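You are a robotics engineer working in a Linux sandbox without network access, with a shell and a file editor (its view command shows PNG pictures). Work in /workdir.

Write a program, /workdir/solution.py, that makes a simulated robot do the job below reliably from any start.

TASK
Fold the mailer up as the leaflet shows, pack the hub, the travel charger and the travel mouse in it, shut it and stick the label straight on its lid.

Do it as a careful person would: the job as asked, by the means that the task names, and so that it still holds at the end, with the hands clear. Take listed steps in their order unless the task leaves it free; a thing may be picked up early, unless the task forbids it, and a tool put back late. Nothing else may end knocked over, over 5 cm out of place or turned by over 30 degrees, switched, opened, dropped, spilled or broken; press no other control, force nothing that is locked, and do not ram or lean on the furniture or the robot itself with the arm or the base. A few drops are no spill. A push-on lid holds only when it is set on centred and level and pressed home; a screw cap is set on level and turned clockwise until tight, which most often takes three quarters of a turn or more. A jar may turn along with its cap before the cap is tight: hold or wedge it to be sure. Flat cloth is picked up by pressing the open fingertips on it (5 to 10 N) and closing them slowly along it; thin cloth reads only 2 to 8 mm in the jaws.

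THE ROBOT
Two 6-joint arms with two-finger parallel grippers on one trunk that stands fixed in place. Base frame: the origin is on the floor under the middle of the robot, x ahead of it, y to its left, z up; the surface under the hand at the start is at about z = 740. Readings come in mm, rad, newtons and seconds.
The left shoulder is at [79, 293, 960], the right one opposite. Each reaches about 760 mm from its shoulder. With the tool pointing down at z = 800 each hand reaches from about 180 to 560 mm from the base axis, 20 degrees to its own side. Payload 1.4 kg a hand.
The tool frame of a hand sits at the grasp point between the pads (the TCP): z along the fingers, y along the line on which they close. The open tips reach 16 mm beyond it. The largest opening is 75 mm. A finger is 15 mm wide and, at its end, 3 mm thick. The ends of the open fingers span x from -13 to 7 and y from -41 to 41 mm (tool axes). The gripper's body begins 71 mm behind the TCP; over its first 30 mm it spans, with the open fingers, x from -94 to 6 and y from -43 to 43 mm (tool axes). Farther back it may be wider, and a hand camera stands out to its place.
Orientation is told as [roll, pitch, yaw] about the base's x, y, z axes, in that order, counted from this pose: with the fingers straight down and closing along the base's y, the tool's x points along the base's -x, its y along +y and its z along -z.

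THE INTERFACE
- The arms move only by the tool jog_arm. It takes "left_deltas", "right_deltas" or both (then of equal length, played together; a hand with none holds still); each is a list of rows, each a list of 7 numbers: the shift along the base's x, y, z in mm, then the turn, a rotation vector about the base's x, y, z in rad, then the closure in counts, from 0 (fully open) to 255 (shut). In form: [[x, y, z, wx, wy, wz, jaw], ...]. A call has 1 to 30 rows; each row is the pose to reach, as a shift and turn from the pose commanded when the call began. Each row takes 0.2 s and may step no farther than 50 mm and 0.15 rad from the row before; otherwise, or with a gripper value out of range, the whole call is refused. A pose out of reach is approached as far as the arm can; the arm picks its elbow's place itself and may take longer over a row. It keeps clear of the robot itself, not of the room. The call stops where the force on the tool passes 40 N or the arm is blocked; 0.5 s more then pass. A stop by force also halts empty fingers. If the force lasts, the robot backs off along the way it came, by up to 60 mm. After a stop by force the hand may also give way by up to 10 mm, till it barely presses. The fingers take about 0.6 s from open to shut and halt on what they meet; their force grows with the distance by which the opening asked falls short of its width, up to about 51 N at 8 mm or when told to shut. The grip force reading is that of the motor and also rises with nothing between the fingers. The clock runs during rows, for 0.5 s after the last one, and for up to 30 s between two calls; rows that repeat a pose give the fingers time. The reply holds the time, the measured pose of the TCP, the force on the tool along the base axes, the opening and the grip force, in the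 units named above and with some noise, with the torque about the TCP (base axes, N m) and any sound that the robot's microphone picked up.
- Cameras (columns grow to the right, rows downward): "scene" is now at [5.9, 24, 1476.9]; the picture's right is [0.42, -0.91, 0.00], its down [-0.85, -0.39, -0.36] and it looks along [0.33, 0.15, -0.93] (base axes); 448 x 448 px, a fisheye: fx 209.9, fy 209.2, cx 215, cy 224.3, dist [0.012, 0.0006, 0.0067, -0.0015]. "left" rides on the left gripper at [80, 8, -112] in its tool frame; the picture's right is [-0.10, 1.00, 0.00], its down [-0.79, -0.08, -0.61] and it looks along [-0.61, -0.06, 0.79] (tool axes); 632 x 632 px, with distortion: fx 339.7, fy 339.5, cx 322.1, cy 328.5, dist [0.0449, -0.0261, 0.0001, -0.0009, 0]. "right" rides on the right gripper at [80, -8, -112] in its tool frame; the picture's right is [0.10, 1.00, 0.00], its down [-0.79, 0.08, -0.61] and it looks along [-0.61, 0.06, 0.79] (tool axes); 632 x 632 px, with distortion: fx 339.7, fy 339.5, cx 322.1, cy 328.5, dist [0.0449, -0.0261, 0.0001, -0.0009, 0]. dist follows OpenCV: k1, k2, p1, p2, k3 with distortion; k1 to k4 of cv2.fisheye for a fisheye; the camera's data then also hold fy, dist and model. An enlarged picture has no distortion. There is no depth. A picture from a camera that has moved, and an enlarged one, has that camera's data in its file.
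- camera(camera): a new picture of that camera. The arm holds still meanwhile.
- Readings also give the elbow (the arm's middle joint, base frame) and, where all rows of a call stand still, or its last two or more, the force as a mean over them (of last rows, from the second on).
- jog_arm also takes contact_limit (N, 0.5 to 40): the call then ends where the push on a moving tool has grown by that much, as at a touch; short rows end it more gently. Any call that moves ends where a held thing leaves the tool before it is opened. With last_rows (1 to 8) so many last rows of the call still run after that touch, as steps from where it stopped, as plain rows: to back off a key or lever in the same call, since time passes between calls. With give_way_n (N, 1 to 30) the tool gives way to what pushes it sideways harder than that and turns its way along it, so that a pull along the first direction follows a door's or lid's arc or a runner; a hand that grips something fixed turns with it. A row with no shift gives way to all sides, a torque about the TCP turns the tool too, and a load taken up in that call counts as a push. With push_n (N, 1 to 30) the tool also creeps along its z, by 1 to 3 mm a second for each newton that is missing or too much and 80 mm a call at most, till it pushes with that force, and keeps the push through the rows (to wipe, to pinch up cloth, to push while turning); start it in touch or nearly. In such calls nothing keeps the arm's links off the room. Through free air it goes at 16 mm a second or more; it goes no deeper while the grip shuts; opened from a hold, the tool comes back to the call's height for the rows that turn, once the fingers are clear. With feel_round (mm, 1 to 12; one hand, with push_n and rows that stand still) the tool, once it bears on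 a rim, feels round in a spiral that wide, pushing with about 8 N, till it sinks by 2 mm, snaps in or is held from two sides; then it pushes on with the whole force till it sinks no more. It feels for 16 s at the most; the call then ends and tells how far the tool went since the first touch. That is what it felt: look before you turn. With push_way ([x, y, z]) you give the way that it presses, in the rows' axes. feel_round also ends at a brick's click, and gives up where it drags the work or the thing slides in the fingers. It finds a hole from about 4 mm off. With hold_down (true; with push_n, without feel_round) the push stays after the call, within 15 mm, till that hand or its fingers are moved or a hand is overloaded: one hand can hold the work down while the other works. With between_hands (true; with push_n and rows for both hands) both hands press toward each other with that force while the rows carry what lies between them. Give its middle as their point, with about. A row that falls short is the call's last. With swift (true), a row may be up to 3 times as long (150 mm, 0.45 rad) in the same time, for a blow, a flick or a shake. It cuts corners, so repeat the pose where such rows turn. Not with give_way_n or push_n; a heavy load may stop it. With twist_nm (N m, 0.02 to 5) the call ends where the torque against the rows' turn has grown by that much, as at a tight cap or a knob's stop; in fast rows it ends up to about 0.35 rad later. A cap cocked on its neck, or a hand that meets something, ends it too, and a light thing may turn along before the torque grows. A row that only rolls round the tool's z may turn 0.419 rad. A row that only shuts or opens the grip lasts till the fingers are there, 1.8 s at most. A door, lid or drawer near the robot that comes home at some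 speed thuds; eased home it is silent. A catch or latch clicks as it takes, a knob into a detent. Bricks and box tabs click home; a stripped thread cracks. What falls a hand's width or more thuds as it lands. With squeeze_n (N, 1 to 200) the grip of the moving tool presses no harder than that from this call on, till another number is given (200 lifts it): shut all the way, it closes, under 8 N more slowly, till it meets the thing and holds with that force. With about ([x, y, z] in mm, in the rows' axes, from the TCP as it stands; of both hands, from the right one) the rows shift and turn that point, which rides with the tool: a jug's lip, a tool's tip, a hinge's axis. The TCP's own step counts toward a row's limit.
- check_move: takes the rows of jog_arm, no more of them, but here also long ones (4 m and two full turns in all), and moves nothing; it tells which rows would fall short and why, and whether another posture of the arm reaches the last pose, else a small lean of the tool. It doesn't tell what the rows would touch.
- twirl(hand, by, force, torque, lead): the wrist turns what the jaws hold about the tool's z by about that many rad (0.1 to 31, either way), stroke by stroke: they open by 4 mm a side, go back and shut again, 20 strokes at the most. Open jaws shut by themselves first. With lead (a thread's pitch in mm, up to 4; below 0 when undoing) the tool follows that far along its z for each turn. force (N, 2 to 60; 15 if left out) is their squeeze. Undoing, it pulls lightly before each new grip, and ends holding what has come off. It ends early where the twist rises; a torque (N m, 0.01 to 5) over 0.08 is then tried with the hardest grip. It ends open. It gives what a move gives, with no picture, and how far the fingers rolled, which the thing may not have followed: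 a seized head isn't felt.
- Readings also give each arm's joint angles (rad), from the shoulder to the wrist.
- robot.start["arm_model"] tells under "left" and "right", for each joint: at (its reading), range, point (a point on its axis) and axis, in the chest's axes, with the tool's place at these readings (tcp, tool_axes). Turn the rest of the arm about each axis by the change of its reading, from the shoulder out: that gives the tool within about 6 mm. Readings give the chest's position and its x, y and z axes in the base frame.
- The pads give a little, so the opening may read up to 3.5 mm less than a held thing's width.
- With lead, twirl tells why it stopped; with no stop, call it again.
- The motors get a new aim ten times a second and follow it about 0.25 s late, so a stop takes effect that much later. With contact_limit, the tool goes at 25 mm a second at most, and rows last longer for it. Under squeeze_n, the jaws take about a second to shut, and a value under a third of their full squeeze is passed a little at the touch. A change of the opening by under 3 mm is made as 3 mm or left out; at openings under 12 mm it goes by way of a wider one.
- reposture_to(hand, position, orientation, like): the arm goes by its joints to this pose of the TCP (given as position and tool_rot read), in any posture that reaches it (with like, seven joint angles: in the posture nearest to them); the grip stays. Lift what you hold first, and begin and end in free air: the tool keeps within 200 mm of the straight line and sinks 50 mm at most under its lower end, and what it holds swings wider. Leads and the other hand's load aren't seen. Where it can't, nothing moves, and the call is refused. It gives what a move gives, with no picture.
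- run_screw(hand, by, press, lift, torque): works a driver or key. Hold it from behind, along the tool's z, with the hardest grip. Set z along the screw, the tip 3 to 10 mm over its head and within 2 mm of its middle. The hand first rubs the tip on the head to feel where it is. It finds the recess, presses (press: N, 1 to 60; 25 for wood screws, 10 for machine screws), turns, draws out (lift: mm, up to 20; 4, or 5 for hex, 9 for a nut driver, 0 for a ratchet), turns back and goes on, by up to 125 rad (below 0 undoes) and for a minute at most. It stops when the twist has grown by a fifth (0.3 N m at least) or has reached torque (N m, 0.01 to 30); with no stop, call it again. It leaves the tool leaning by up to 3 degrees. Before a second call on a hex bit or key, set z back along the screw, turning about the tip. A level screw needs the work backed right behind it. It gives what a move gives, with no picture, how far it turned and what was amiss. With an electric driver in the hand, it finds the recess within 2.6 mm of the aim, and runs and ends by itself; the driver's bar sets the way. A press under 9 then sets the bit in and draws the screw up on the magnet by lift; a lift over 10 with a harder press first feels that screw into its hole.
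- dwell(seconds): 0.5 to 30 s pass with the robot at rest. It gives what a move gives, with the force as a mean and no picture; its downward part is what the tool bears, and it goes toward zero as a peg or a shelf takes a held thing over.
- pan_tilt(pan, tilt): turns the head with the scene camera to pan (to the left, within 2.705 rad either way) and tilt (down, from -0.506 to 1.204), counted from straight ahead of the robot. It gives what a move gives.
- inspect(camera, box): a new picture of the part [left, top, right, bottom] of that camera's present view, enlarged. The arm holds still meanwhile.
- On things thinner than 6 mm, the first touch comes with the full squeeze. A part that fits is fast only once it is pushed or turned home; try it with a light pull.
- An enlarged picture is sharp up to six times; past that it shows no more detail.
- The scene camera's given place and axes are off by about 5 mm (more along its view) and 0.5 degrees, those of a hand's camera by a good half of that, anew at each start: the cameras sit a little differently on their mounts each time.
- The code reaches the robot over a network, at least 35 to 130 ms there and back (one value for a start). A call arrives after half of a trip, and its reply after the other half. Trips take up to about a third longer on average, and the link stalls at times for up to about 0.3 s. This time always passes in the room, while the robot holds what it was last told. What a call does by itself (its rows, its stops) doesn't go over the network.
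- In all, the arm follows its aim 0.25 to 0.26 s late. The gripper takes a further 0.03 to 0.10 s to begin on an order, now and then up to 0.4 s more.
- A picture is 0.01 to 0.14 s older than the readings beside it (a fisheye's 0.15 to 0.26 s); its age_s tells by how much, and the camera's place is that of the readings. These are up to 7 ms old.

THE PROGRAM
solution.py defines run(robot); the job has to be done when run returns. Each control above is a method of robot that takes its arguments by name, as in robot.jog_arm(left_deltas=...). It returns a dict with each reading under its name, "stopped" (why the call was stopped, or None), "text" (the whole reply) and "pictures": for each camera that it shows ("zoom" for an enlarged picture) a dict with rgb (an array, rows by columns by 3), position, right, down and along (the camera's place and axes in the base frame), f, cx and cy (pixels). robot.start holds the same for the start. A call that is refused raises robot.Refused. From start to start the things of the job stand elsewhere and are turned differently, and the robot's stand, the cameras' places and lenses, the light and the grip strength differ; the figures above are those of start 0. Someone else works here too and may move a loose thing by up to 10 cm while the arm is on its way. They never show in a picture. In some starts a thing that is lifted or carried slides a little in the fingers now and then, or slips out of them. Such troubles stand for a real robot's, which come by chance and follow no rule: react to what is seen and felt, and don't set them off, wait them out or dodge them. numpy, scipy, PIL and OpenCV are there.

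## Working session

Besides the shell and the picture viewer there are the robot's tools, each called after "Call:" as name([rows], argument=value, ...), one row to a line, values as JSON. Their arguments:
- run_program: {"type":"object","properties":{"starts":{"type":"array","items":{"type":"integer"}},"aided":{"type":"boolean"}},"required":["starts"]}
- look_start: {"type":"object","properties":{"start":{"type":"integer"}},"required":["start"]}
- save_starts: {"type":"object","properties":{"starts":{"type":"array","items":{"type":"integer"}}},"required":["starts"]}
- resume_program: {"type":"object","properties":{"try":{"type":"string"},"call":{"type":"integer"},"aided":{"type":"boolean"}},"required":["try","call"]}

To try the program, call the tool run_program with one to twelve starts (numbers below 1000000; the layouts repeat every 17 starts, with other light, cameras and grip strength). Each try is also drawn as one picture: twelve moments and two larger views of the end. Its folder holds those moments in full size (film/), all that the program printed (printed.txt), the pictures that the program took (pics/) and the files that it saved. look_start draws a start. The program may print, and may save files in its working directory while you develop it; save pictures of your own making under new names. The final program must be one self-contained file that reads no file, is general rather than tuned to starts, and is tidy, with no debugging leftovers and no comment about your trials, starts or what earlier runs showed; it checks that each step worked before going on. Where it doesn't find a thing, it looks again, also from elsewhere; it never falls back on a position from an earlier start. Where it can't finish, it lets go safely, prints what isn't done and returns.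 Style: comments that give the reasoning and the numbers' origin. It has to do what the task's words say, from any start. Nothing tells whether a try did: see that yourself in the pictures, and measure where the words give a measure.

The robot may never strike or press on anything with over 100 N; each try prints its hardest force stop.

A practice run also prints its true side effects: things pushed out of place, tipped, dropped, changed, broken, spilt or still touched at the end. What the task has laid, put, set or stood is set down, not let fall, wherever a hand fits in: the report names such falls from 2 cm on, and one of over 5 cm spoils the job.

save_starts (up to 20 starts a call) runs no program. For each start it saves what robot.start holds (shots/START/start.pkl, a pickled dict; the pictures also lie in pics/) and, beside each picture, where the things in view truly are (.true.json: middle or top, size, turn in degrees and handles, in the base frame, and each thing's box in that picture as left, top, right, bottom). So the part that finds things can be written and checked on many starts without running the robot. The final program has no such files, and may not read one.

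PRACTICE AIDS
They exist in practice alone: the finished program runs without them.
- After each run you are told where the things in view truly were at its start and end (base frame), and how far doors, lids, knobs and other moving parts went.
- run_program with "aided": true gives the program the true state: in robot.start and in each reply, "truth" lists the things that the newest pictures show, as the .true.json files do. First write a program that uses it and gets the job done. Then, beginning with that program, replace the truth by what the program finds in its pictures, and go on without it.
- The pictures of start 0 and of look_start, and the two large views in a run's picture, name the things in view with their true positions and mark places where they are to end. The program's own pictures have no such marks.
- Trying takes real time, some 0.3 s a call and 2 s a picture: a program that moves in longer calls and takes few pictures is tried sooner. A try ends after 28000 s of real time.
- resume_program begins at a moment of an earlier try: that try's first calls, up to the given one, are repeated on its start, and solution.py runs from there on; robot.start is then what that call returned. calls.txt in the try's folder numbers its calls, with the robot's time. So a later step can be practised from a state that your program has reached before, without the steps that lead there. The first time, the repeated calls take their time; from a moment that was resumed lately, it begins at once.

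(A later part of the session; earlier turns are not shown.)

```bash
cd /workdir; cat src/e_move.py src/e_bench.py
```

```text
# ---------------------------------------------------------------- moving the mailer about

MIDDLE = np.array([[45.0, 0.0]])    # of the smallest circle round the flat blank
# Where a fingertip may press to drag the blank; the first of them lie on the floor's side of its back crease.
DRAG_POINTS = np.array([(x, side * y) for x, y in [
    (30, 185), (-30, 185), (30, 130), (-30, 130), (-85, 122), (-85, 40), (0, 60), (85, 122), (180, 110), (245, 55),
    (170, 30)] for side in SIDES])
# Lines along a hand's edges, in its own frame: x from and to, y with shut fingers, z, and the share
# of the opening that adds to y. Fingers first, then their rail, the motors and the camera.
HAND_POINTS = np.array([(x, side * y, z, side * share) for side in SIDES for x0, x1, y, z, share in [
    (-5, 6, 3, 0, 0.5), (-30, 6, 10, -26, 0.5), (-52, 6, 19, -47, 0.5), (-93, 6, 24, -66, 0.5),
    (-93, 6, 24, -82, 0.5), (-82, -3, 43, -82, 0), (-82, -3, 43, -102, 0), (-82, -3, 15, -102, 0),
    (-92, -14, 24, -135, 0), (-78, -10, 28, -168, 0), (-78, -10, 28, -200, 0), (-78, -10, 28, -235, 0),
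    (72, 102, 20, -124, 0), (72, 102, 20, -154, 0)] for x in np.linspace(x0, x1, 2 + (x1 - x0) // 25)])
USUAL_PLACE = np.array([355.0, -10.0, 0.0])     # of the mailer: both hands have the most play round it
OVERHANG = 18.0                     # of the floor at the table's edge, to tip the blank; it would fall at 110
STATIONS = np.mgrid[325:426:10, -150:131:10, -25:11:5].reshape(3, -1).T.astype(float)


def hand_points(tip, opening):
    return carry(tip, HAND_POINTS[:, :3] + opening * np.outer(HAND_POINTS[:, 3], [0, 1, 0]))


def off_plate(tcp, opening):
    """How far a hand keeps from the plate that carries the arms. The robot judges that by the pose it reads."""
    x, _, z = hand_points(tcp @ TIP, opening).T
    return np.max([x - 158, z - 855, 790 - z], 0).min()


def distances(taken):
    """For each cell of the map how far it is from the cells taken; negative within them."""
    outside, inside = (cv2.distanceTransform(np.uint8(part), cv2.DIST_L2, 5) for part in (taken == 0, taken > 0))
    return CELL * np.minimum(outside - inside, 500)


def hindrance(arm, target, opening, heights):
    """How many points of a hand would meet something at a pose; infinite if the arm can't take it."""
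    joints, points = arm.posture(target), hand_points(target, opening)
    if joints is None or arm.leeway(joints) < 0.04 or off_plate(arm.chain(joints)[0], opening) < 12:
        return np.inf
    return np.sum(points[:, 2] - TABLE_Z < heights[cells(points)] - 1)


class Mover(Bench):
    def spot(self, place, axes, point=(0, 0, 0)):
        """The pose of a hand that has a point of its own at a place; place and axes in the mailer's frame."""
        return self.box @ pose(np.asarray(place, float) - axes @ point, axes)

    def travel(self, targets):
        """Swing hands {arm: (pose, opening)} through the air to poses that are high over the table."""
        self.rise(*targets)
        postures = {arm: arm.posture(target) for arm, (target, _) in targets.items()}
        if any(joints is None for joints in postures.values()):
            raise Stuck("a place is out of reach")
        self.play({arm: arm.swing(joints, targets[arm][1]) for arm, joints in postures.items()})

    def stand_by(self, *arms):
        """Beside the mailer the hands hide little of it, and can turn any way."""
        self.travel({arm: (self.beside(arm), arm.opening) for arm in arms})

    def beside(self, arm):
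        return pose([max(self.place[0] - 45, 300), self.place[1] + arm.side * 210, TABLE_Z + 110], mirrored(arm.side, 0, 25, 90))

    def hop(self, targets, height=70.0):
        """Bring hands {arm: (pose, opening)} to poses by way of a height over the table."""
        plans = {}
        for arm, (target, opening) in targets.items():
            ends = [pose([0, 0, max(0, TABLE_Z + height - end[2, 3])]) @ end for end in (arm.aim, target)]
            plans[arm] = arm.along([*ends, target], 180, opening=[arm.opening, opening, opening])
        self.play(plans)
        self.settle(*targets)

    def hold(self, arm, place, axes, force=22.0, height=70.0):
        target = self.spot([*place, CARD], axes)
        self.hop({arm: (pose(20 * UP) @ target, 0)}, height)
        self.move(arm, [target, target], 40, [(0, 0, 0), -force * UP])

    def unhold(self, *arms):
        self.play({arm: arm.along([arm.tip, pose(30 * UP) @ arm.tip], 80) for arm in arms})

    def withdraw(self):
        """Let go of whatever the hands touch, draw them out the way that their fingers point, and park them."""
        for arm in self.arms.values():
            with suppress(Stuck):
                if arm.opening == 0 and arm.gap > 20:       # goods are set down first
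                    self.move(arm, [pose((TABLE_Z + 4 - arm.tip[2, 3]) * UP) @ arm.tip], 25, contact_limit=8)
            with suppress(Stuck):
                self.move(arm, [arm.tip] * 3, opening=min(arm.gap + 14, FULL_OPENING), squeeze_n=200)
                self.move(arm, [arm.aim @ pose([0, 0, -50])])
        self.park(*self.arms.values())

    def insist(self, step, tries=4):
        """Do a step; where it goes wrong, let go, see how the mailer lies, and begin it again."""
        for _ in range(tries - 1):
            try:
                return step()
            except Stuck as trouble:
                print(f"Trying again, as {trouble}.")
                trace(self, "trouble", trouble, *self.arms.values())
                self.withdraw()
                self.locate()
        return step()

    def rehearse(self, step, place):
        """Go through step(job) in the mind, with the mailer at a place.

        Returns a cost for coming near a joint's limit or the robot's plate, the points that the
        hands pass, and the moments {side: (joints, push, opening)} of the whole step."""
        twin, moves, moments = copy.copy(self), [], []
        twin.place, twin.arms = np.array(place), {side: copy.copy(arm) for side, arm in self.arms.items()}

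        def play(plans, **_):
            for i in range(max(len(plan) for plan in plans.values())):
                for arm in (arm for arm in plans if i < len(plans[arm])):
                    moves.append((arm, *plans[arm][i]))
                    arm.joints, arm.push, arm.opening = plans[arm][i]
                    arm.goal = arm.joints
                moments.append({side: (arm.goal, arm.push, arm.opening) for side, arm in twin.arms.items()})
            return "heard: click, click"
        twin.play = play
        twin.settle = twin.rest = twin.survey = twin.expect = twin.straighten = twin.sight = lambda *_: True
        try:
            twin.stand_by(*twin.arms.values())
            del moves[:], moments[:-1]
            step(twin)
        except Stuck:
            return np.inf, None, None
        leeway = min(arm.leeway(joints) for arm, joints, _, _ in moves)
        plate = min(off_plate(arm.asked(joints, push), opening) for arm, joints, push, opening in moves)
        points = np.concatenate([hand_points(arm.tip_at(joints), opening) for arm, joints, _, opening in moves])
        return 3000 * max(0, 0.05 - leeway) + 20 * max(0, 14 - plate), points, moments

    def clashes(self, moments):
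        """In how many of the moments the robot would hold one arm off the other. Only it knows that, so it is asked."""
        steps = [{arm: (arm.asked(*moment[side][:2]), moment[side][2]) for side, arm in self.arms.items()}
                 for moment in moments[::2]]
        close, count = [step for step in steps if apart(*(to for to, _ in step.values()))[0] < 230], 0
        for i in range(0, len(close), 20):
            rows = {arm.name + "_deltas": [arm.row(*step[arm]) for step in steps[:1] + close[i:i + 20]] for arm in steps[0]}
            short = re.search(r"row ([\d, ]+)\(.*other arm", self.robot.check_move(**rows)["text"])
            count += 2 * len(short[1].split(",")) if short else 0
        return count

    def station(self, step, shape, before, places=STATIONS):
        """Choose where the mailer, which covers a shape, is to lie for a step.

        Returns the cost of that place, the place, and the points through which the hands pass."""
        cost = np.linalg.norm((places - USUAL_PLACE) * [1.5, 1, 3], axis=1)
        cost += 50 * np.any(places != before, 1)
        cost += 1e4 * (placed(places, PANELS["floor"][3])[..., 0].min(1) < self.edge - OVERHANG - 1)
        for first in places[np.argsort(cost)]:
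            if (points := self.rehearse(step, first)[1]) is not None:
                break
        else:
            raise Stuck("the arms can't reach round the mailer")
        points = np.r_[np.unique(6 * np.round(carry(invert(on_table(*first)), points) / 6), axis=0), edge_points(shape, 25)[0]]
        for height in (LOW, TALL):
            room = distances(self.heights >= height)
            cost += [12 * max(0, 14 - room[cells(placed(place, points[points[:, 2] < height]))].min()) for place in places]
        best = (np.inf,)
        for _ in range(40):
            i = cost.argmin()
            if cost[i] >= best[0]:
                break
            lack, points, moments = self.rehearse(step, places[i])
            if cost[i] + lack < best[0] and (count := self.clashes(moments)):
                lack += 60 + 5 * count
            best = min(best, (cost[i] + lack, places[i], points), key=lambda choice: choice[0])
            # Places near a poor one are likely to be poor too.
            cost += min(lack, 100) * np.exp(-np.sum(((places - places[i]) / [15, 25, 8]) ** 2, 1))
            cost[i] = np.inf
        return best

    def expect(self, worked, trouble):
        if not worked:
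            raise Stuck(trouble)

    def route(self, start, goal):
        """Places, one drag apart, by which the flat blank gets to a goal without touching what has to stay."""
        room, turned = distances(self.heights), shift(start, goal)[2]
        rim = edge_points(OUTLINE, 40)[0][:, :2] - MIDDLE
        ends = placed([start, goal], MIDDLE)[:, 0]
        ways = [np.c_[[ends[0], by, by, ends[1]], start[2] + turned * np.array([0, *shares, 1])]
                for by in [ends[1], *grid(np.arange(self.edge + 130, 500, 20), np.arange(-200, 201, 20), 0).reshape(-1, 3)[:, :2]]
                for shares in ((1, 1), (0.5, 0.5), (0, 0), (0, 1), (0.25, 0.75))]

        def cost(way):
            gaps = room[cells(placed(np.linspace(way[:-1], way[1:], 10), rim))].min(-1)
            lengths = np.linalg.norm(np.diff(way, axis=0) * [1, 1, 3], axis=1)
            return lengths @ (1 + np.mean(np.maximum(0, 25 - gaps) ** 2, 0) / 40) + 30 * np.count_nonzero(lengths > 1)
        way, places = min(ways, key=cost), []
        for a, b in zip(way, way[1:]):
            count = int(np.ceil(max(abs(b - a) / [200, 200, 40]) - 0.02))
            places += [np.r_[placed(a + (b - a) * (i + 1) / count, -MIDDLE)[0], a[2] + (b - a)[2] * (i + 1) / count]
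                       for i in range(count)]
        return places

    def drag_way(self, arm, tracks, other):
        """The poses of a hand along the track farthest out on its side that it can follow, clear of the other's way."""
        heights = self.heights_but()
        for track in sorted(tracks, key=lambda track: -min(arm.side * track[:, 1])):
            out = track - arm.points[0, :2]
            # Beyond 400 mm from its shoulder a hand has to lean outward.
            lean = np.interp(np.linalg.norm(out, axis=1).max(), [380, 620], [0, 45])
            for twist in (30, 65) if track[:, 0].min() > self.edge + 12 else ():
                axes = hand(bearing(out[3]) - arm.side * twist, lean, bearing(out[3]))
                way = [pose([*point, TABLE_Z + CARD], axes) for point in track]
                tried = [way[0], way[3], way[5], pose(100 * UP) @ way[0], pose(30 * UP) @ way[5]]
                if (all(cdist(hand_points(a, 0), hand_points(b, 0)).min() > 35 for a, b in zip(way, other))
                        and not any(hindrance(arm, at, 0, heights) for at in tried)):
                    return way
        raise Stuck("the blank is out of reach")

    def drag(self, goal, points):
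        """Drag the blank to a place under two fingertips."""
        tracks = placed(np.linspace(self.place, self.place + shift(self.place, goal), 6), points)
        # A fingertip creeps over the card by 2 mm and a sixth of its way, so it starts that much behind.
        tracks += (tracks - tracks.mean(0)) * (0.17 + 2 / (np.linalg.norm(tracks[5] - tracks[0], axis=1)[:, None] + 1))
        ways, way = {}, []
        for arm in self.arms.values():
            ways[arm] = way = self.drag_way(arm, tracks.swapaxes(0, 1), way)
        self.travel({arm: (pose(100 * UP) @ way[0], 0) for arm, way in ways.items()})
        self.hop({arm: (pose(25 * UP) @ way[0], 0) for arm, way in ways.items()})
        self.play({arm: arm.along(way[:1] * 2, 50, [(0, 0, 0), -8 * UP]) for arm, way in ways.items()})
        # The push is right only at the height where the card stopped the finger.
        slips = {arm: arm.tip[:3, 3] - way[0][:3, 3] for arm, way in ways.items()}
        ways = {arm: pose(slips[arm] * UP) @ way for arm, way in ways.items()}
        # The table's friction takes 3 N; what the soft arms still lag is then made up.
        pulls = {arm: 3 * unit(np.diff(way, axis=0)[:, :3, 3]) - 8 * UP for arm, way in ways.items()}
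        self.play({arm: arm.along(way[1:], 80, pulls[arm]) for arm, way in ways.items()})
        for _ in range(4):
            lags = {arm: (way[-1][:3, 3] + slips[arm] - arm.tip[:3, 3]) * [1, 1, 0] for arm, way in ways.items()}
            if max(map(np.linalg.norm, lags.values())) < 2:
                break
            with suppress(Stuck):
                self.play({arm: arm.along([pose(lag) @ arm.aim], 40, arm.push) for arm, lag in lags.items()})
        self.unhold(*ways)
        self.place = np.array(goal, float)
        self.park(*ways)

    def slide(self, goal, near_enough):
        """Bring the blank to a place, looking after each drag where it has got to."""
        places = self.route(self.place, goal)
        for _ in range(len(places) + 6):
            if len(places) <= 1 and np.all(abs(shift(self.place, goal)) < near_enough):
                return
            self.drag(places.pop(0) if places else goal, DRAG_POINTS[:14] if self.folds else DRAG_POINTS)
            if self.locate() > 40:
                places = self.route(self.place, goal)
            trace(self, "dragged", self.place, goal)
        raise Stuck("the blank doesn't slide to its place")

# ---------------------------------------------------------------- looking round

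# (yaw, lean, toward) of the right hand for its pictures of the blank; the left one mirrors them.
# They span the postures in which the hands then work.
GAUGE_VIEWS = [(20, 10, 40), (-45, 20, 40), (-20, 35, 90), (45, 40, 80), (95, 30, 100), (135, 15, 60),
               (80, 30, 10), (10, 35, 0)]


def mirrored(side, yaw, lean=0.0, toward=0.0):
    """Axes given for the right hand, for the hand of either side."""
    return hand(-side * yaw, lean, -side * toward)


class Bench(Rig):
    """Gauging the arms, and keeping track of what lies where."""

    def __init__(self, robot):
        super().__init__(robot)
        self.place = None               # x, y and heading of the mailer
        self.folds = {}                 # the angle of each of its panels
        self.things = {}                # x, y and heading of the goods and of the label
        self.ground = None              # the table's colour to the head camera
        self.edge = None                # x of its front edge
        self.spots = None               # the places on it where a loose thing can lie
        self.heights = None             # map of what stands on it and has to stay

    @property
    def box(self):
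        return on_table(*self.place)

    def park(self, *arms):
        self.rise(*arms)
        self.play({arm: arm.swing(PARKED, FULL_OPENING) for arm in arms})

    def rise(self, *arms, height=100.0):
        """Lift hands over the things on the table; those that are far out come nearer as they rise."""
        plans = {}
        for arm in arms:
            lack, way = TABLE_Z + height - arm.aim[2, 3], (arm.points[0] - arm.aim[:3, 3]) * [1, 1, 0]
            for nearer in (0, 0.4, 1) if lack > 5 else ():
                target = pose(lack * (UP + nearer * unit(way))) @ arm.aim
                if arm.solve(target, arm.goal)[1] < 1:
                    plans[arm] = arm.along([target], 180)
                    break
        if plans:
            self.play(plans)

    def overview(self):
        return self.look(grid(MAP_X[[15, -1]], MAP_Y[[15, -5]], TABLE_Z).reshape(-1, 3))

    def look_at_blank(self):
        return self.look(carry(self.box, np.c_[OUTLINE * 1.1, np.zeros(len(OUTLINE))]))

    def gauge_head(self):
        """Find the blank, and correct the head camera's height and tilt so that it lies flat on the table."""
        self.place, seen = spot_blank(self.overview())
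        if seen < 0.6:
            return False
        picture = self.look_at_blank()

        def head(x):
            return pose(picture.told[:3, 3] + x[3] * UP, turn([x[4], x[5], 0]) @ picture.told[:3, :3])
        fit = fit_outline(picture, lambda x: invert(on_table(*(self.place + x[:3]))) @ head(x),
                          [20, 20, 5, 8, 0.01, 0.01], (14, 8, 4, 3, 3))
        if fit is not None:
            self.place, self.head.frame = self.place + fit[0][:3], head(fit[0])
        return fit is not None

    def find_blank(self):
        """Measure where the flat blank lies now, and return how far that is from where it was."""
        before = self.place
        for anew in (False, True, True):
            if anew:
                self.park(*self.arms.values())
                place, seen = spot_blank(self.overview())
                self.place = place if seen > 0.4 else before
            picture = self.look_at_blank()
            fit = fit_outline(picture, lambda x: invert(on_table(*(self.place + x))) @ picture.frame,
                              [30, 30, 10], (20, 12, 6, 3, 3))
            if fit is not None:
                self.place = self.place + fit[0]
                return np.linalg.norm(shift(before, self.place) * [1, 1, 3])
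        raise Stuck("the blank can't be found")

    def show_blank(self, arm):
        """Show the blank to a hand's camera from several sides."""
        middle = carry(self.box, [50, 0, 0])
        for view in GAUGE_VIEWS:
            axes = mirrored(arm.side, *view)
            # The fingers leave the picture free around 20 degrees off the tool's axis.
            sight = axes @ [-sin(20), 0, cos(20)]
            place = middle - 320 * sight - axes @ arm.camera_seat()[:3, 3]
            place = np.clip(place, [230, -300, TABLE_Z + 130], [520, 300, TABLE_Z + 220])
            home = np.r_[arm.points[0, :2] + [250, -arm.side * 150], place[2]]
            for share in (0, 0.25, 0.5, 0.75):
                joints = arm.posture(pose(place + share * (home - place), axes))
                if joints is not None:
                    plan = arm.swing(joints, FULL_OPENING)
                    self.play({arm: plan + plan[-1:] * 3})
                    sight_blank(arm, self.look_from(arm), self.box)
                    break


    def gauge(self):
        for arm in self.arms.values():
            self.anchor(arm)
        self.park(*self.arms.values())
        for tilt in (1.1, 1.0, 1.2):
            self.aim_head(tilt=tilt)
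            if self.gauge_head():
                break
        else:
            raise Stuck("the blank can't be found")
        for arm in self.arms.values():
            for _ in range(3):
                arm.sightings, arm.errors = [], USUAL.copy()
                self.show_blank(arm)
                self.park(arm)
                # If the blank was moved meanwhile, the pictures don't belong together.
                if self.find_blank() < 2 and len(arm.sightings) >= 6:
                    break
            else:
                raise Stuck(f"the {arm.name} arm can't be gauged")

    def measure_edge(self):
        """The robot's own plate hides a near edge from the head, so the hand that will work there looks."""
        arm = self.arms[RIGHT]
        for y in (-150, -250, -50):
            plan = arm.swing(arm.posture(pose([330, y, TABLE_Z + 130], hand(80, 10, 0))), FULL_OPENING)
            self.play({arm: plan + plan[-1:] * 3})
            self.edge = find_edge(self.look_from(arm))
            if self.edge is not None:
                return self.park(arm)
        raise Stuck("the table's edge can't be found")

    def tiles(self):
        return [self.look(grid([x - 150, x + 150], [y - 170, y + 170], TABLE_Z).reshape(-1, 3))
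                for x in (330, 600) for y in (390, 130, -130, -420)]

    def seek(self, name, pictures=None):
        """Find a thing anywhere on the table. Parked arms hide its ends, so they then swing farther out."""
        best = (0.0, None)
        for swung in (0.0, -0.6, 0.4):
            if swung or pictures is None:
                self.rise(*self.arms.values())
                self.play({arm: arm.swing(PARKED + [swung, 0, 0, 0, 0, 0]) for arm in self.arms.values()})
                pictures = self.tiles()
            spots = self.spots[name == "label"]
            for other, place in self.things.items():
                if other != name:
                    spots = spots[np.linalg.norm(spots - place[:2], axis=1) > (70 if other == "label" else 30)]
            best = max([best] + [find_thing(picture, self.ground, LOOKS[name], spots) for picture in pictures],
                       key=lambda found: found[0])
            if best[0] > SURE:
                break
        if best[0] < LIKELY:
            raise Stuck(f"the {name} can't be found")
        self.things[name] = best[1]
        trace(self, "seek", name, best)

    def chart(self):
        """Find the label and the goods, and map what else stands on the table."""
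        pictures, free = self.tiles(), patch(placed(self.place, OUTLINE))
        self.ground, bare = map_table(pictures, free)
        free |= bare
        points = grid(MAP_X, MAP_Y, TABLE_Z)[..., :2]
        reach = np.min([np.linalg.norm(points - arm.points[0, :2], axis=-1) for arm in self.arms.values()], 0)
        # Goods have mostly table round them, unlike the drawings on the leaflet and the print on the label.
        ring = disc(76) - np.pad(disc(60), 4)
        around = cv2.filter2D(np.float32(free), -1, ring / ring.sum())
        self.spots = points[(around > 0.45) & (reach < 620)], points[(free == 0) & (reach < 680)]
        for name in ("label",) + GOODS[::-1]:
            self.seek(name, pictures)
        eye = self.head.frame[:3, 3]
        for name in GOODS:
            foot = footprint(name, self.things[name], 8)
            hidden = eye[:2] + (foot - eye[:2]) * (1 + GOODS_HEIGHT / (eye[2] - TABLE_Z))
            free |= patch(foot) | patch(hidden)
        free[MAP_X < self.edge + 12] = 1
        fixed = cv2.morphologyEx(1 - free, cv2.MORPH_OPEN, disc(12))
        _, parts, stats, _ = cv2.connectedComponentsWithStats(fixed)
        small = stats[parts, cv2.CC_STAT_AREA] * CELL ** 2 < 100 ** 2
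        self.heights = np.maximum(fixed * np.where(small, LOW, TALL), TALL * patch(placed(self.things["label"], FEEDER)))

    def heights_but(self, name=None):
        """The map of heights with the goods in it but one, a little widened."""
        heights = self.heights
        for other in set(GOODS) & set(self.things) - {name}:
            heights = np.maximum(heights, (GOODS_HEIGHT + 5) * patch(footprint(other, self.things[other])))
        return cv2.dilate(heights, disc(4))

    def locate(self):
        """Look for the mailer in the shape that it has by now; returns how far it has moved."""
        if not self.folds:
            return self.find_blank()
        return self.survey("floor", "back") if "floor" in self.folds else self.survey("lid")

    def survey(self, *loose):
        """Measure the mailer's place, and the angles of the panels named; returns how far it has moved."""
        before, folds = self.place, self.folds
        for margin in (40, 160, 40, 40):
            frames = panel_frames(self.box, folds)
            corners = np.concatenate([carry(frames[name], np.pad(PANELS[name][3], ((0, 0), (0, 1)))) for name in PANELS])
            picture = self.look(np.r_[corners + [margin, margin, 0], corners - [margin, margin, 0]])
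            brown = brownness(picture, self.ground, self.edge, self.arms.values())
            last, (self.place, self.folds, covered) = self.place, fit_mailer(picture, brown, self.place, folds, loose)
            trace(self, "survey", picture, loose, covered)
            if margin < 100 and covered > 0.6 and np.linalg.norm(shift(last, self.place) * [1, 1, 3]) < 25:
                return np.linalg.norm(shift(before, self.place) * [1, 1, 2])
        raise Stuck("the mailer isn't to be seen as it should be")
```

```bash
cd /workdir; cat src/b_card.py; cat dev/l.sh dev/logs.sh dev/aid.py dev/ed.py; for s in 11 3 0; do echo == $s; grep -n "CHECKPOINT" runs/086_start$s/log.txt | tail -4; done
```

```text
# ---------------------------------------------------------------- the mailer
# Its frame lies on the table under the middle of its floor: x toward the lid, y to the left, z up.
# The measures are those of the blank, taken from pictures of it straightened to the table's plane.

CARD = 2.8                          # thickness; the creases turn about its middle
FLOOR_X, FLOOR_Y = 56.5, 103.2      # from the middle to the creases of the walls
WALL = 57.0                         # from a wall's crease to its top
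LID, TUCK = 110.0, 50.4
EAR_Y, WING_Y = 100.0, 92.0         # creases of the ears and of the lid's wings
TUCK_Y = 87.3                       # end of the tuck flap
RIM, INNER = 7.0, 55.0              # top strip and inner leaf of a double side wall

# The left half of the blank's outline, from the tuck flap round to the thumb notch.
OUTLINE = np.array([
    (273.9, 0), (273.9, 67), (271, 77), (263.5, 84.4), (253.5, 87.3), (224, 87.3), (223, 92), (217, 92),
    (200, 140), (163, 140), (145.8, 130.3), (130.1, 118.4), (119.8, 105.3), (115.5, 92), (113.5, 92),
    (113, 100), (111.6, 101), (109.8, 127), (95.8, 152.3), (63, 152.3), (58.2, 149), (58.1, 160),
    (54.2, 160), (51.1, 222.2), (-51.1, 222.2), (-54.2, 160), (-58.1, 160), (-58.2, 149), (-63, 152.3),
    (-95.8, 152.3), (-109.8, 127), (-111.6, 101), (-113.4, 100), (-113.4, 11), (-105.5, 8), (-102, 0)])
OUTLINE = np.r_[OUTLINE, OUTLINE[-2:0:-1] * [1, -1]]


def rectangle(x0, x1, y0, y1):
    return [(x0, y0), (x1, y0), (x1, y1), (x0, y1)]


def list_panels():
    """{panel: (the panel it hangs on, a point of its crease, the way it lies from there, its corners)}."""
    top, lid, rim = FLOOR_X + WALL, FLOOR_X + WALL + LID, FLOOR_Y + WALL
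    tuck = [(273.9, 67), (271, 77), (263.5, 84.4), (253.5, 87.3), (lid, 87.3)]
    panels = {
        "floor": (None, (FLOOR_X, 0), (-1, 0), rectangle(-FLOOR_X, FLOOR_X, -FLOOR_Y, FLOOR_Y)),
        "front": ("floor", (-FLOOR_X, 0), (-1, 0), rectangle(-top, -FLOOR_X, -EAR_Y, EAR_Y)),
        "back": ("floor", (FLOOR_X, 0), (1, 0), rectangle(FLOOR_X, top, -EAR_Y, EAR_Y)),
        "lid": ("back", (top, 0), (1, 0), rectangle(top, lid, -WING_Y, WING_Y)),
        "tuck": ("lid", (lid, 0), (1, 0), [(x, -y) for x, y in tuck[::-1]] + tuck)}
    ear = np.array([(58.2, EAR_Y), (111.6, EAR_Y), (109.8, 127), (95.8, 152.3), (63, 152.3), (58.2, 149)])
    wing = [(115.5, WING_Y), (217, WING_Y), (200, 140), (163, 140), (145.8, 130.3), (130.1, 118.4), (119.8, 105.3)]
    for side in SIDES:
        for name, parent, y, corners in [
                ("front ear", "front", EAR_Y, ear[::-1] * [-1, 1]),
                ("back ear", "back", EAR_Y, ear),
                ("wing", "lid", WING_Y, wing),
                ("outer", "floor", FLOOR_Y, rectangle(-58.1, 58.1, FLOOR_Y, rim)),
                ("rim", ("outer", side), rim, rectangle(-54.2, 54.2, rim, rim + RIM)),
                ("inner", ("rim", side), rim + RIM, [(-54, rim + RIM), (54, rim + RIM), (51.1, 222.2), (-51.1, 222.2)])]:
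            panels[name, side] = (parent, (0, side * y), (0, side), np.array(corners)[::side] * [1, side])
    return {name: (parent, np.r_[point, CARD / 2], np.r_[way, 0], np.array(corners, float))
            for name, (parent, point, way, corners) in panels.items()}


PANELS = list_panels()


def panel_frames(box, folds):
    """For each panel the pose that takes its points in the flat blank to where the folds put them."""
    frames = {None: box}
    for name, (parent, point, way, _) in PANELS.items():
        bend = about([way[1], -way[0], 0], folds.get(name, 0.0))
        frames[name] = frames[parent] @ pose(point - bend @ point, bend)
    del frames[None]
    return frames


def edge_points(corners, spacing, shortest=10.0):
    """Points along the edges of an anticlockwise polygon, and the outward normal at each."""
    points, normals = [], []
    for a, b in zip(corners, np.roll(corners, -1, 0)):
        length, way = np.linalg.norm(b - a), unit(b - a)
        if length >= shortest:
            for t in np.linspace(2.5, length - 2.5, max(2, int(length / spacing))):
                points.append([*(a + way * t), 0])
                normals.append([way[1], -way[0], 0])
    return np.array(points), np.array(normals)

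#!/bin/bash
# l.sh RUNDIR from to  (call numbers)
awk -v a=$2 -v b=$3 '{ if (match($0,/^ *(\[|# )[0-9]+/)) {s=substr($0,RSTART,RLENGTH);gsub(/[^0-9]/,"",s);n=s+0} if (n>=a&&n<=b) print }' /workdir/runs/$1/log.txt | grep -vE "CHECK${X:+|$X}" | sed -E "s/ (${H:-[LR][FB]e|[LR][iotw]})=[-0-9]+//g; s/\(the readings.*one//" | tr -s ' ' | cut -c1-${W:-190}
#!/bin/bash
# logs.sh RUN [grep pattern]
cd /workdir; for r in $(ls -dv runs/$1*); do echo "== $r"; cat $r/log.txt | grep -v CHECKPOINT | grep -E "${2:-.}" | if [ -n "$Q" ]; then sed -E 's/ ([LR][FB]e|[LR][iot])=[-0-9]+//g'; else cat; fi | tr -s ' ' | cut -c1-${W:-230} | tail -${T:-1000}; done; date
from harness import *
import harness
def sub(p,a,b,n=1):
    p='/workdir/src/'+p+'.py' if '/' not in p else p
    s=open(p).read();assert a in s,(p,a);open(p,'w').write(s.replace(a,b) if n==0 else s.replace(a,b,n))
def redef(p,name,new):
    """replace a whole def (method or function)"""
    import re
    p='/workdir/src/'+p+'.py';s=open(p).read();m=re.search(r'^( *)def '+name+r'\(.*\n(?:(?:\1 +.*)?\n)*',s,re.M);assert m,name
    body=m[0].rstrip('\n');open(p,'w').write(s[:m.start()]+new.strip('\n')+(m[0][len(body):] if new.strip() else '')+s[m.end():])
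== 11
112:CHECKPOINT packing the travel mouse 086_start11 436
133:CHECKPOINT the lid's flaps 086_start11 484
145:CHECKPOINT shutting the lid 086_start11 510
162:CHECKPOINT the label 086_start11 559
== 3
102:CHECKPOINT packing the travel charger 086_start3 424
111:CHECKPOINT packing the travel mouse 086_start3 451
131:CHECKPOINT the lid's flaps 086_start3 494
145:CHECKPOINT shutting the lid 086_start3 521
== 0
117:CHECKPOINT packing the travel mouse 086_start0 482
137:CHECKPOINT the lid's flaps 086_start0 526
148:CHECKPOINT shutting the lid 086_start0 549
161:CHECKPOINT the label 086_start0 593
```

```bash
cd /workdir; export H='[LR][FB]e|[LR][iot]'; dev/l.sh 086_start11 436 512; dev/l.sh 086_start3 451 523; dev/l.sh 086_start0 482 550
```

```text
[442] survey [372. -7.5 -3.2] err[ 1.6 -1.7 -0.6] 0.87 lid:8 | box 374,-7,741 h-3 B=89 F=90 Rw=-1 lid=6
[445] survey [362. -6.5 0.4] err[ 1.6 -0.6 0. ] 0.85 lid:8 | box 364,-7,742 h0 B=89 F=89 Rw=-1 lid=6
[448] survey [352.5 -11.5 -0.6] err[ 2.1 -1.6 0. ] 0.85 lid:8 | box 354,-11,741 h-1 B=89 F=89 Rw=-1 lid=6
[448] front gripped: box 354,-11,741 h-1 B=89 F=89 Rw=-1 lid=6 | r off [ 2.5 1.4 -0.3] F [ 0 1 11] g2.4
[451] gripped: box 354,-11,741 h-1 B~89 F=89 | l off [ 0.4 0.7 -0.3] F [-2 0 0] g2.2
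[452] turned: box 354,-11,741 h-1 B~88 F=89 Lw=99 | l off [2. 1.8 0.1] F [-2 2 1] g2.2
[454] wing: box 356,-13,741 h-2 B~88 F=89 Lw=138 | l off [ 1.2 10.2 -0.2] F [-3 5 0] g26.5
[455] free: box 356,-13,741 h-2 B~89 F=89 Lw=82 lid=5
[460] survey [354.5 -13. -1.6] err[ 2.1 -1.1 0. ] 0.85 lid:8 tuck:-5 Lwing:83 | box 356,-13,741 h-2 F~89 Lw=82 Rw=-1
[466] survey [356. -13. -1.4] err[ 1.6 -1.1 0.2] 0.84 lid:8 | box 358,-13,741 h-2 B=89 F=90 Lw=82 Rw=-1
[466] front gripped: box 358,-13,741 h-2 B=89 F=90 Lw=82 Rw=-1 | l off [ 1.4 -0.1 -2.8] F [-3 5 18] g2.6
[469] gripped: box 358,-13,742 h-2 B~89 F=90 Lw=82 | r off [-0.6 0. -1.5] F [-1 0 0] g2.2
[470] turned: box 359,-13,741 h-2 B~87 F=90 Rw=99 | r off [ 1.1 -0.1 -2.3] F [-2 -2 4] g2.2
[472] wing: box 360,-13,741 h-1 B~88 F=90 Rw=146 lid=1 | r off [-0.8 -6.4 -1.9] F [-2 -4 1] g26.4
[473] free: box 360,-13,741 h-1 B~89 F=90 Lw=82 Rw=86
[475] gripped: box 360,-13,741 h-1 B~89 F=90 Lw=82 Rw=86 lid=7 tuck=-1 | r off [ 0. -0.7 -4. ] F [1 1 1] g2.2
[477] tuck: box 360,-13,741 h-1 B~84 F=90 Rw=86 lid=-23 tuck=112 | r off [-0.7 -1.4 4. ] F [-4 0 4] g2.2
[478] free: box 360,-13,742 h-1 B~89 F=90 Lw=82 Rw=86 lid=-8 tuck=65
[483] survey [358.5 -14. -0.8] err[ 1.1 -1.1 -0.2] 0.84 lid:-6 tuck:64 Rwing:88 | box 361,-14,741 h-1 F~91 Lw=82 Rw=86
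--- 11 shutting the lid [484] t=814.3
[488] above: box 361,-14,741 h-1 B=89 Lw=82 lid=-8 tuck=65
[490] led: box 361,-14,741 h-1 B=91 F=90 Lw=83 Rw=86 lid=31 tuck=115 | r off [14.7 -0.4 8.3] F [ 1 1 10] g42.7 | l off [1. 0.5 0.2] F [3 0 0] g0.0
[492] led: box 360,-14,743 h-1 TILT 2 B=91 F=90 Lw=84 Rw=86 lid=33 tuck=128 | r off [28.1 3.3 27.3] F [ 5 0 11] g43.7 | l off [-2.6 1.2 -0.3] F [-1 1 0] g0.0
[493] rolled: box 356,-14,741 h-1 B=91 F=90 Lw=86 Rw=86 lid=35 tuck=128 | r off [27.2 2.7 18.4] F [ 0 -2 11] g44.2 | l off [-2.6 1.2 -0.3] F [-2 1 -1] g0.0
[494] rolled: box 356,-14,741 h-1 B=91 F=90 Lw=87 Rw=88 lid=45 tuck=141 | r off [31.7 3.4 12.7] F [ 3 -2 10] g43.4 | l off [-2.6 1.2 -0.3] F [-1 0 1] g0.0
[495] rolled: box 354,-14,753 h-2 TILT 12 B=89 F=90 Lw=88 Rw=88 lid=63 tuck=142 | r off [39.9 0.1 10. ] F [ 0 -2 30] g45.2 | l off [-2.6 1.2 -0.4] F [-1 -1 -2] g0.0
[499] home: box 355,-13,754 h-2 TILT 13 B=89 F=90 Lw=88 Rw=88 lid=64 tuck=142 | l off [-1.4 1.2 0. ] F [-1 0 0] g0.0 | r off [41.2 0.6 9.7] F [ 0 -2 29] g45.2
 # 501 stopped in row 6 (right hand): the held thing left the tool; the commanded pose is now the measured one
[504] free: box 354,-15,741 h-2 B=90 F=90 Lw=86 Rw=86 lid=37 tuck=138
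[509] survey [346.5 -17. 0. ] err[ 0.1 -1. 0.6] 0.91 lid:90 tuck:90 | box 350,-17,741 h-1 F~91 Lw=83 Rw=86
--- 12 the label [510] t=865.5
[510] note (1,0,55)
[456] survey [381.5 40. 3.6] err[ 2.2 -0.9 -0.2] 0.88 lid:6 | box 379,38,741 h4 B=89 F=90 Rw=-1 lid=6
[459] survey [365.5 21.5 10. ] err[ 2.2 -0.4 0.2] 0.86 lid:7 | box 363,19,741 h10 B=89 F=90 Rw=-1 lid=6
[459] front gripped: box 363,19,741 h10 B=89 F=90 Rw=-1 lid=6 | r off [ 0.7 -0.1 -3.5] F [ 0 2 11] g2.6
[461] gripped: box 363,19,741 h10 B~89 F=90 | l off [ 0.5 -1. -0.7] F [-2 0 0] g2.0
[462] turned: box 363,19,742 h10 B~89 F=90 Lw=100 | l off [ 2. 0.7 -0.8] F [-1 2 -2] g2.0
[464] wing: box 365,18,741 h9 B~88 F=90 Lw=147 | l off [ 1.3 6.8 -0.1] F [-3 4 0] g26.1
[465] free: box 365,18,741 h9 B~89 F=90 Lw=87 lid=5
[470] survey [367.5 20.5 9.6] err[ 2.2 -0.4 -0.2] 0.86 lid:7 tuck:-4 Lwing:88 | box 365,18,741 h10 B~89 F~90 Lw=87
[475] survey [368. 21. 10.] err[1.7 0.1 0.2] 0.85 lid:7 | box 366,18,741 h10 B=89 F=90 Lw=87 lid=5
[475] front gripped: box 366,18,741 h10 B=89 F=90 Lw=87 lid=5 | l off [-0. 0.8 -3. ] F [-1 2 6] g2.6
[479] gripped: box 366,18,742 h10 B~89 F=90 Lw=87 | r off [-0.3 -0.9 -0.6] F [0 1 0] g2.0
[480] turned: box 365,17,742 h9 B~89 F=90 Rw=98 lid=-2 | r off [-1.1 -0.7 -0.7] F [-1 -2 -1] g2.0
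[482] wing: box 368,20,741 h11 B~89 F=90 Rw=138 | r off [-0.7 -8.2 1.7] F [-2 -5 0] g26.1
[483] free: box 368,20,741 h11 B~89 F=90 Lw=87 Rw=81
[485] gripped: box 368,20,741 h11 B~89 F=90 Lw=87 Rw=81 lid=6 | r off [-0.2 0.6 1.3] F [-1 -2 0] g2.0
[487] tuck: box 368,20,741 h11 B~84 F=90 Rw=81 lid=-24 tuck=112 | r off [-2.2 0.6 2.4] F [-4 -2 3] g2.0
[488] free: box 368,20,742 h11 B=89 F=90 Lw=87 Rw=81 tuck=65
[493] survey [370. 22. 10.8] err[ 1.7 0.1 -0. ] 0.85 lid:-8 tuck:64 Rwing:84 | box 368,19,741 h11 B~89 F~90 Lw=87
--- 11 shutting the lid [494] t=821.9
[497] above: box 368,19,741 h11 B=89 Lw=87 lid=-10 tuck=65
[499] led: box 368,19,741 h11 B=91 F=90 Lw=87 Rw=82 lid=30 tuck=119 | r off [17.1 1.4 6.2] F [2 1 8] g42.6 | l off [ 0.3 -0.4 0.8] F [-1 0 1] g0.0
[501] led: box 366,19,742 h11 TILT 1 B=91 F=90 Lw=87 Rw=83 lid=33 tuck=128 | r off [30.1 4.8 25.3] F [4 2 8] g43.5 | l off [-2.9 0.7 -0.4] F [-1 1 1] g0.0
[502] rolled: box 365,19,742 h11 B=91 F=90 Lw=87 Rw=84 lid=33 tuck=128 | r off [31.3 4.7 19.4] F [ 2 0 10] g43.2 | l off [-2.9 0.7 -0.4] F [-2 0 2] g0.0
[503] rolled: box 365,19,741 h11 B=91 F=90 Lw=87 Rw=85 lid=34 tuck=137 | r off [40.1 4.6 15.1] F [ 2 -1 12] g43.5 | l off [-2.9 0.7 -0.4] F [-1 0 2] g0.0
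[504] rolled: box 365,19,741 h11 B=91 F=90 Lw=87 Rw=86 lid=39 tuck=152 | r off [48.4 3.5 8.2] F [ 3 -2 19] g43.5 | l off [-2.9 0.7 -0.4] F [-1 -1 2] g0.0
[508] home: box 365,19,741 h11 B=91 F=90 Lw=87 Rw=86 lid=39 tuck=151 | l off [-2.9 0.7 -0.4] F [-1 0 1] g0.0 | r off [48.4 3.5 8.1] F [ 3 -1 19] g43.5
 # 510 stopped in row 5 (right hand): the held thing left the tool; the commanded pose is now the measured one
[513] free: box 354,16,741 h11 B=91 F=90 Lw=87 Rw=81 lid=14 tuck=133
[518] survey [ 379. -175. 0.4] err[ 48.2 -48. 89.6] 0.95 lid:90 tuck:90 | box 331,-130,747 h-89 TILT 6 B=89 Lw=87 Rw=81 lid=-12 tuck=132
[519] survey [ 371. -170.5 -8.2] err[ 40.2 -43.5 81. ] 0.90 lid:90 tuck:90 | box 331,-130,747 h-89 TILT 6 B=89 Lw=87 Rw=81 lid=-12 tuck=132
[520] survey [ 368. -172. -11.] err[ 37.2 -45. 78.2] 0.90 lid:90 tuck:90 | box 331,-130,747 h-89 TILT 6 B=89 Lw=87 Rw=81 lid=-12 tuck=132
--- 12 the label [521] t=872.5
[487] survey [377.5 2. -0.8] err[ 1.5 0.1 -0.4] 0.89 lid:7 | box 374,4,741 h-1 B=89 F=90 Rw=-1 lid=6
[490] survey [358. -9. -0.4] err[1.9 0.3 0. ] 0.88 lid:7 | box 354,-7,741 h-1 B=89 F=90 Rw=-1 lid=6
[490] front gripped: box 354,-7,741 h-1 B=89 F=90 Rw=-1 lid=6 | r off [ 0.3 -0.1 -2.7] F [ 1 0 13] g2.5
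[493] gripped: box 354,-7,741 h-1 B~89 F=90 | l off [-0. 1.1 -1.3] F [-1 0 1] g2.1
[494] turned: box 355,-7,741 h-1 B~88 F=90 Lw=100 | l off [ 1. -0.3 -1. ] F [-1 2 -1] g2.1
[496] wing: box 356,-8,741 h-2 B~88 F=90 Lw=151 | l off [ 0.7 3.4 -1.4] F [-3 3 0] g25.7
[497] free: box 356,-8,741 h-2 B~89 F=90 Lw=90 lid=4
[502] survey [359. -9.5 -0.8] err[ 0.9 -0.2 0.6] 0.87 lid:7 tuck:-5 Lwing:90 | box 356,-7,741 h-2 F~89 Lw=90 Rw=-1
[508] survey [360. -9.5 -0.2] err[ 0.9 -0.3 0.2] 0.86 lid:7 | box 357,-7,741 h-1 B=89 F=90 Lw=90 Rw=-1
[508] front gripped: box 357,-7,741 h-1 B=89 F=90 Lw=90 Rw=-1 | l off [-0.5 0.7 -0.7] F [-2 4 11] g2.3
[511] gripped: box 357,-7,741 h-1 B~89 F=90 Lw=90 | r off [-0.6 -1. -1.5] F [-2 0 1] g2.1
[512] turned: box 357,-7,741 h-1 B~88 F=90 Rw=99 | r off [ 0.3 -0.6 -2. ] F [-3 -4 0] g2.1
[514] wing: box 359,-6,741 h0 B~88 F=90 Rw=146 | r off [-0.8 -5.8 -1.9] F [-3 -4 1] g26.7
[515] free: box 359,-6,741 h0 B~89 F=90 Lw=90 Rw=86
[517] gripped: box 359,-6,741 h0 B~89 F=90 Lw=90 Rw=86 lid=6 | r off [-0.3 0.6 -0.7] F [-1 -1 1] g2.1
[519] tuck: box 359,-6,741 h0 B~84 F=90 Rw=86 lid=-24 tuck=113 | r off [-1.1 0.1 1.2] F [-4 0 3] g2.1
[520] free: box 359,-6,742 h0 B~89 F=90 Lw=90 Rw=86 lid=-10 tuck=65
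[525] survey [362. -9.5 0.4] err[ 0.9 -0.3 -0.2] 0.87 lid:-8 tuck:64 Rwing:89 | box 359,-7,741 h0 F~90 Lw=90 Rw=86
--- 11 shutting the lid [526] t=903.6
[530] above: box 358,-7,741 h0 B=89 Lw=90 lid=-10 tuck=65
[532] led: box 358,-7,741 h0 B=91 F=90 Lw=90 Rw=88 lid=47 tuck=99 | r off [-0.2 -1.6 -2.8] F [-1 2 4] g42.4 | l off [-0.6 0. 0. ] F [ 1 -2 0] g0.0
[534] led: box 362,-8,741 h0 B=91 F=90 Lw=90 Rw=88 lid=71 tuck=108 | r off [ 2. -2.9 -0.5] F [-2 2 3] g42.4 | l off [-1. -0.1 -1. ] F [0 1 1] g0.0
[535] rolled: box 362,-8,741 h0 B=91 F=90 Lw=90 Rw=88 lid=77 tuck=100 | r off [-0.1 -2. -3.8] F [-2 -2 3] g42.1 | l off [-1. -0.1 -1. ] F [-2 0 1] g0.0
[536] rolled: box 362,-8,741 h0 B=91 F=90 Lw=90 Rw=89 lid=83 tuck=96 | r off [ 1.2 -1.2 -3.7] F [-1 -1 3] g42.2 | l off [-1.1 0. -1. ] F [-1 1 0] g0.0
[537] rolled: box 362,-8,741 h0 B=91 F=89 Lw=90 Rw=89 lid=86 tuck=93 | r off [ 4.7 -2.2 0.1] F [-3 0 25] g41.9 | l off [-1. 0. -1.] F [-1 1 1] g0.0
[541] home: box 362,-8,741 h0 B=91 F=89 Lw=90 Rw=89 lid=88 tuck=91 | l off [-1. 0. -1.] F [-1 0 1] g0.0 | r off [ 4.7 -2.1 -1.6] F [-1 0 19] g42.0
[543] free: box 362,-8,741 h0 B=91 F=89 Lw=90 Rw=89 lid=88 tuck=92
[548] survey [365. -10. 0.8] err[0.9 0.2 0.2] 0.97 lid:90 tuck:90 | box 362,-8,741 h0 F~89 Lw=90 Rw=89
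--- 12 the label [549] t=952.1
[549] note (1,0,55)
```

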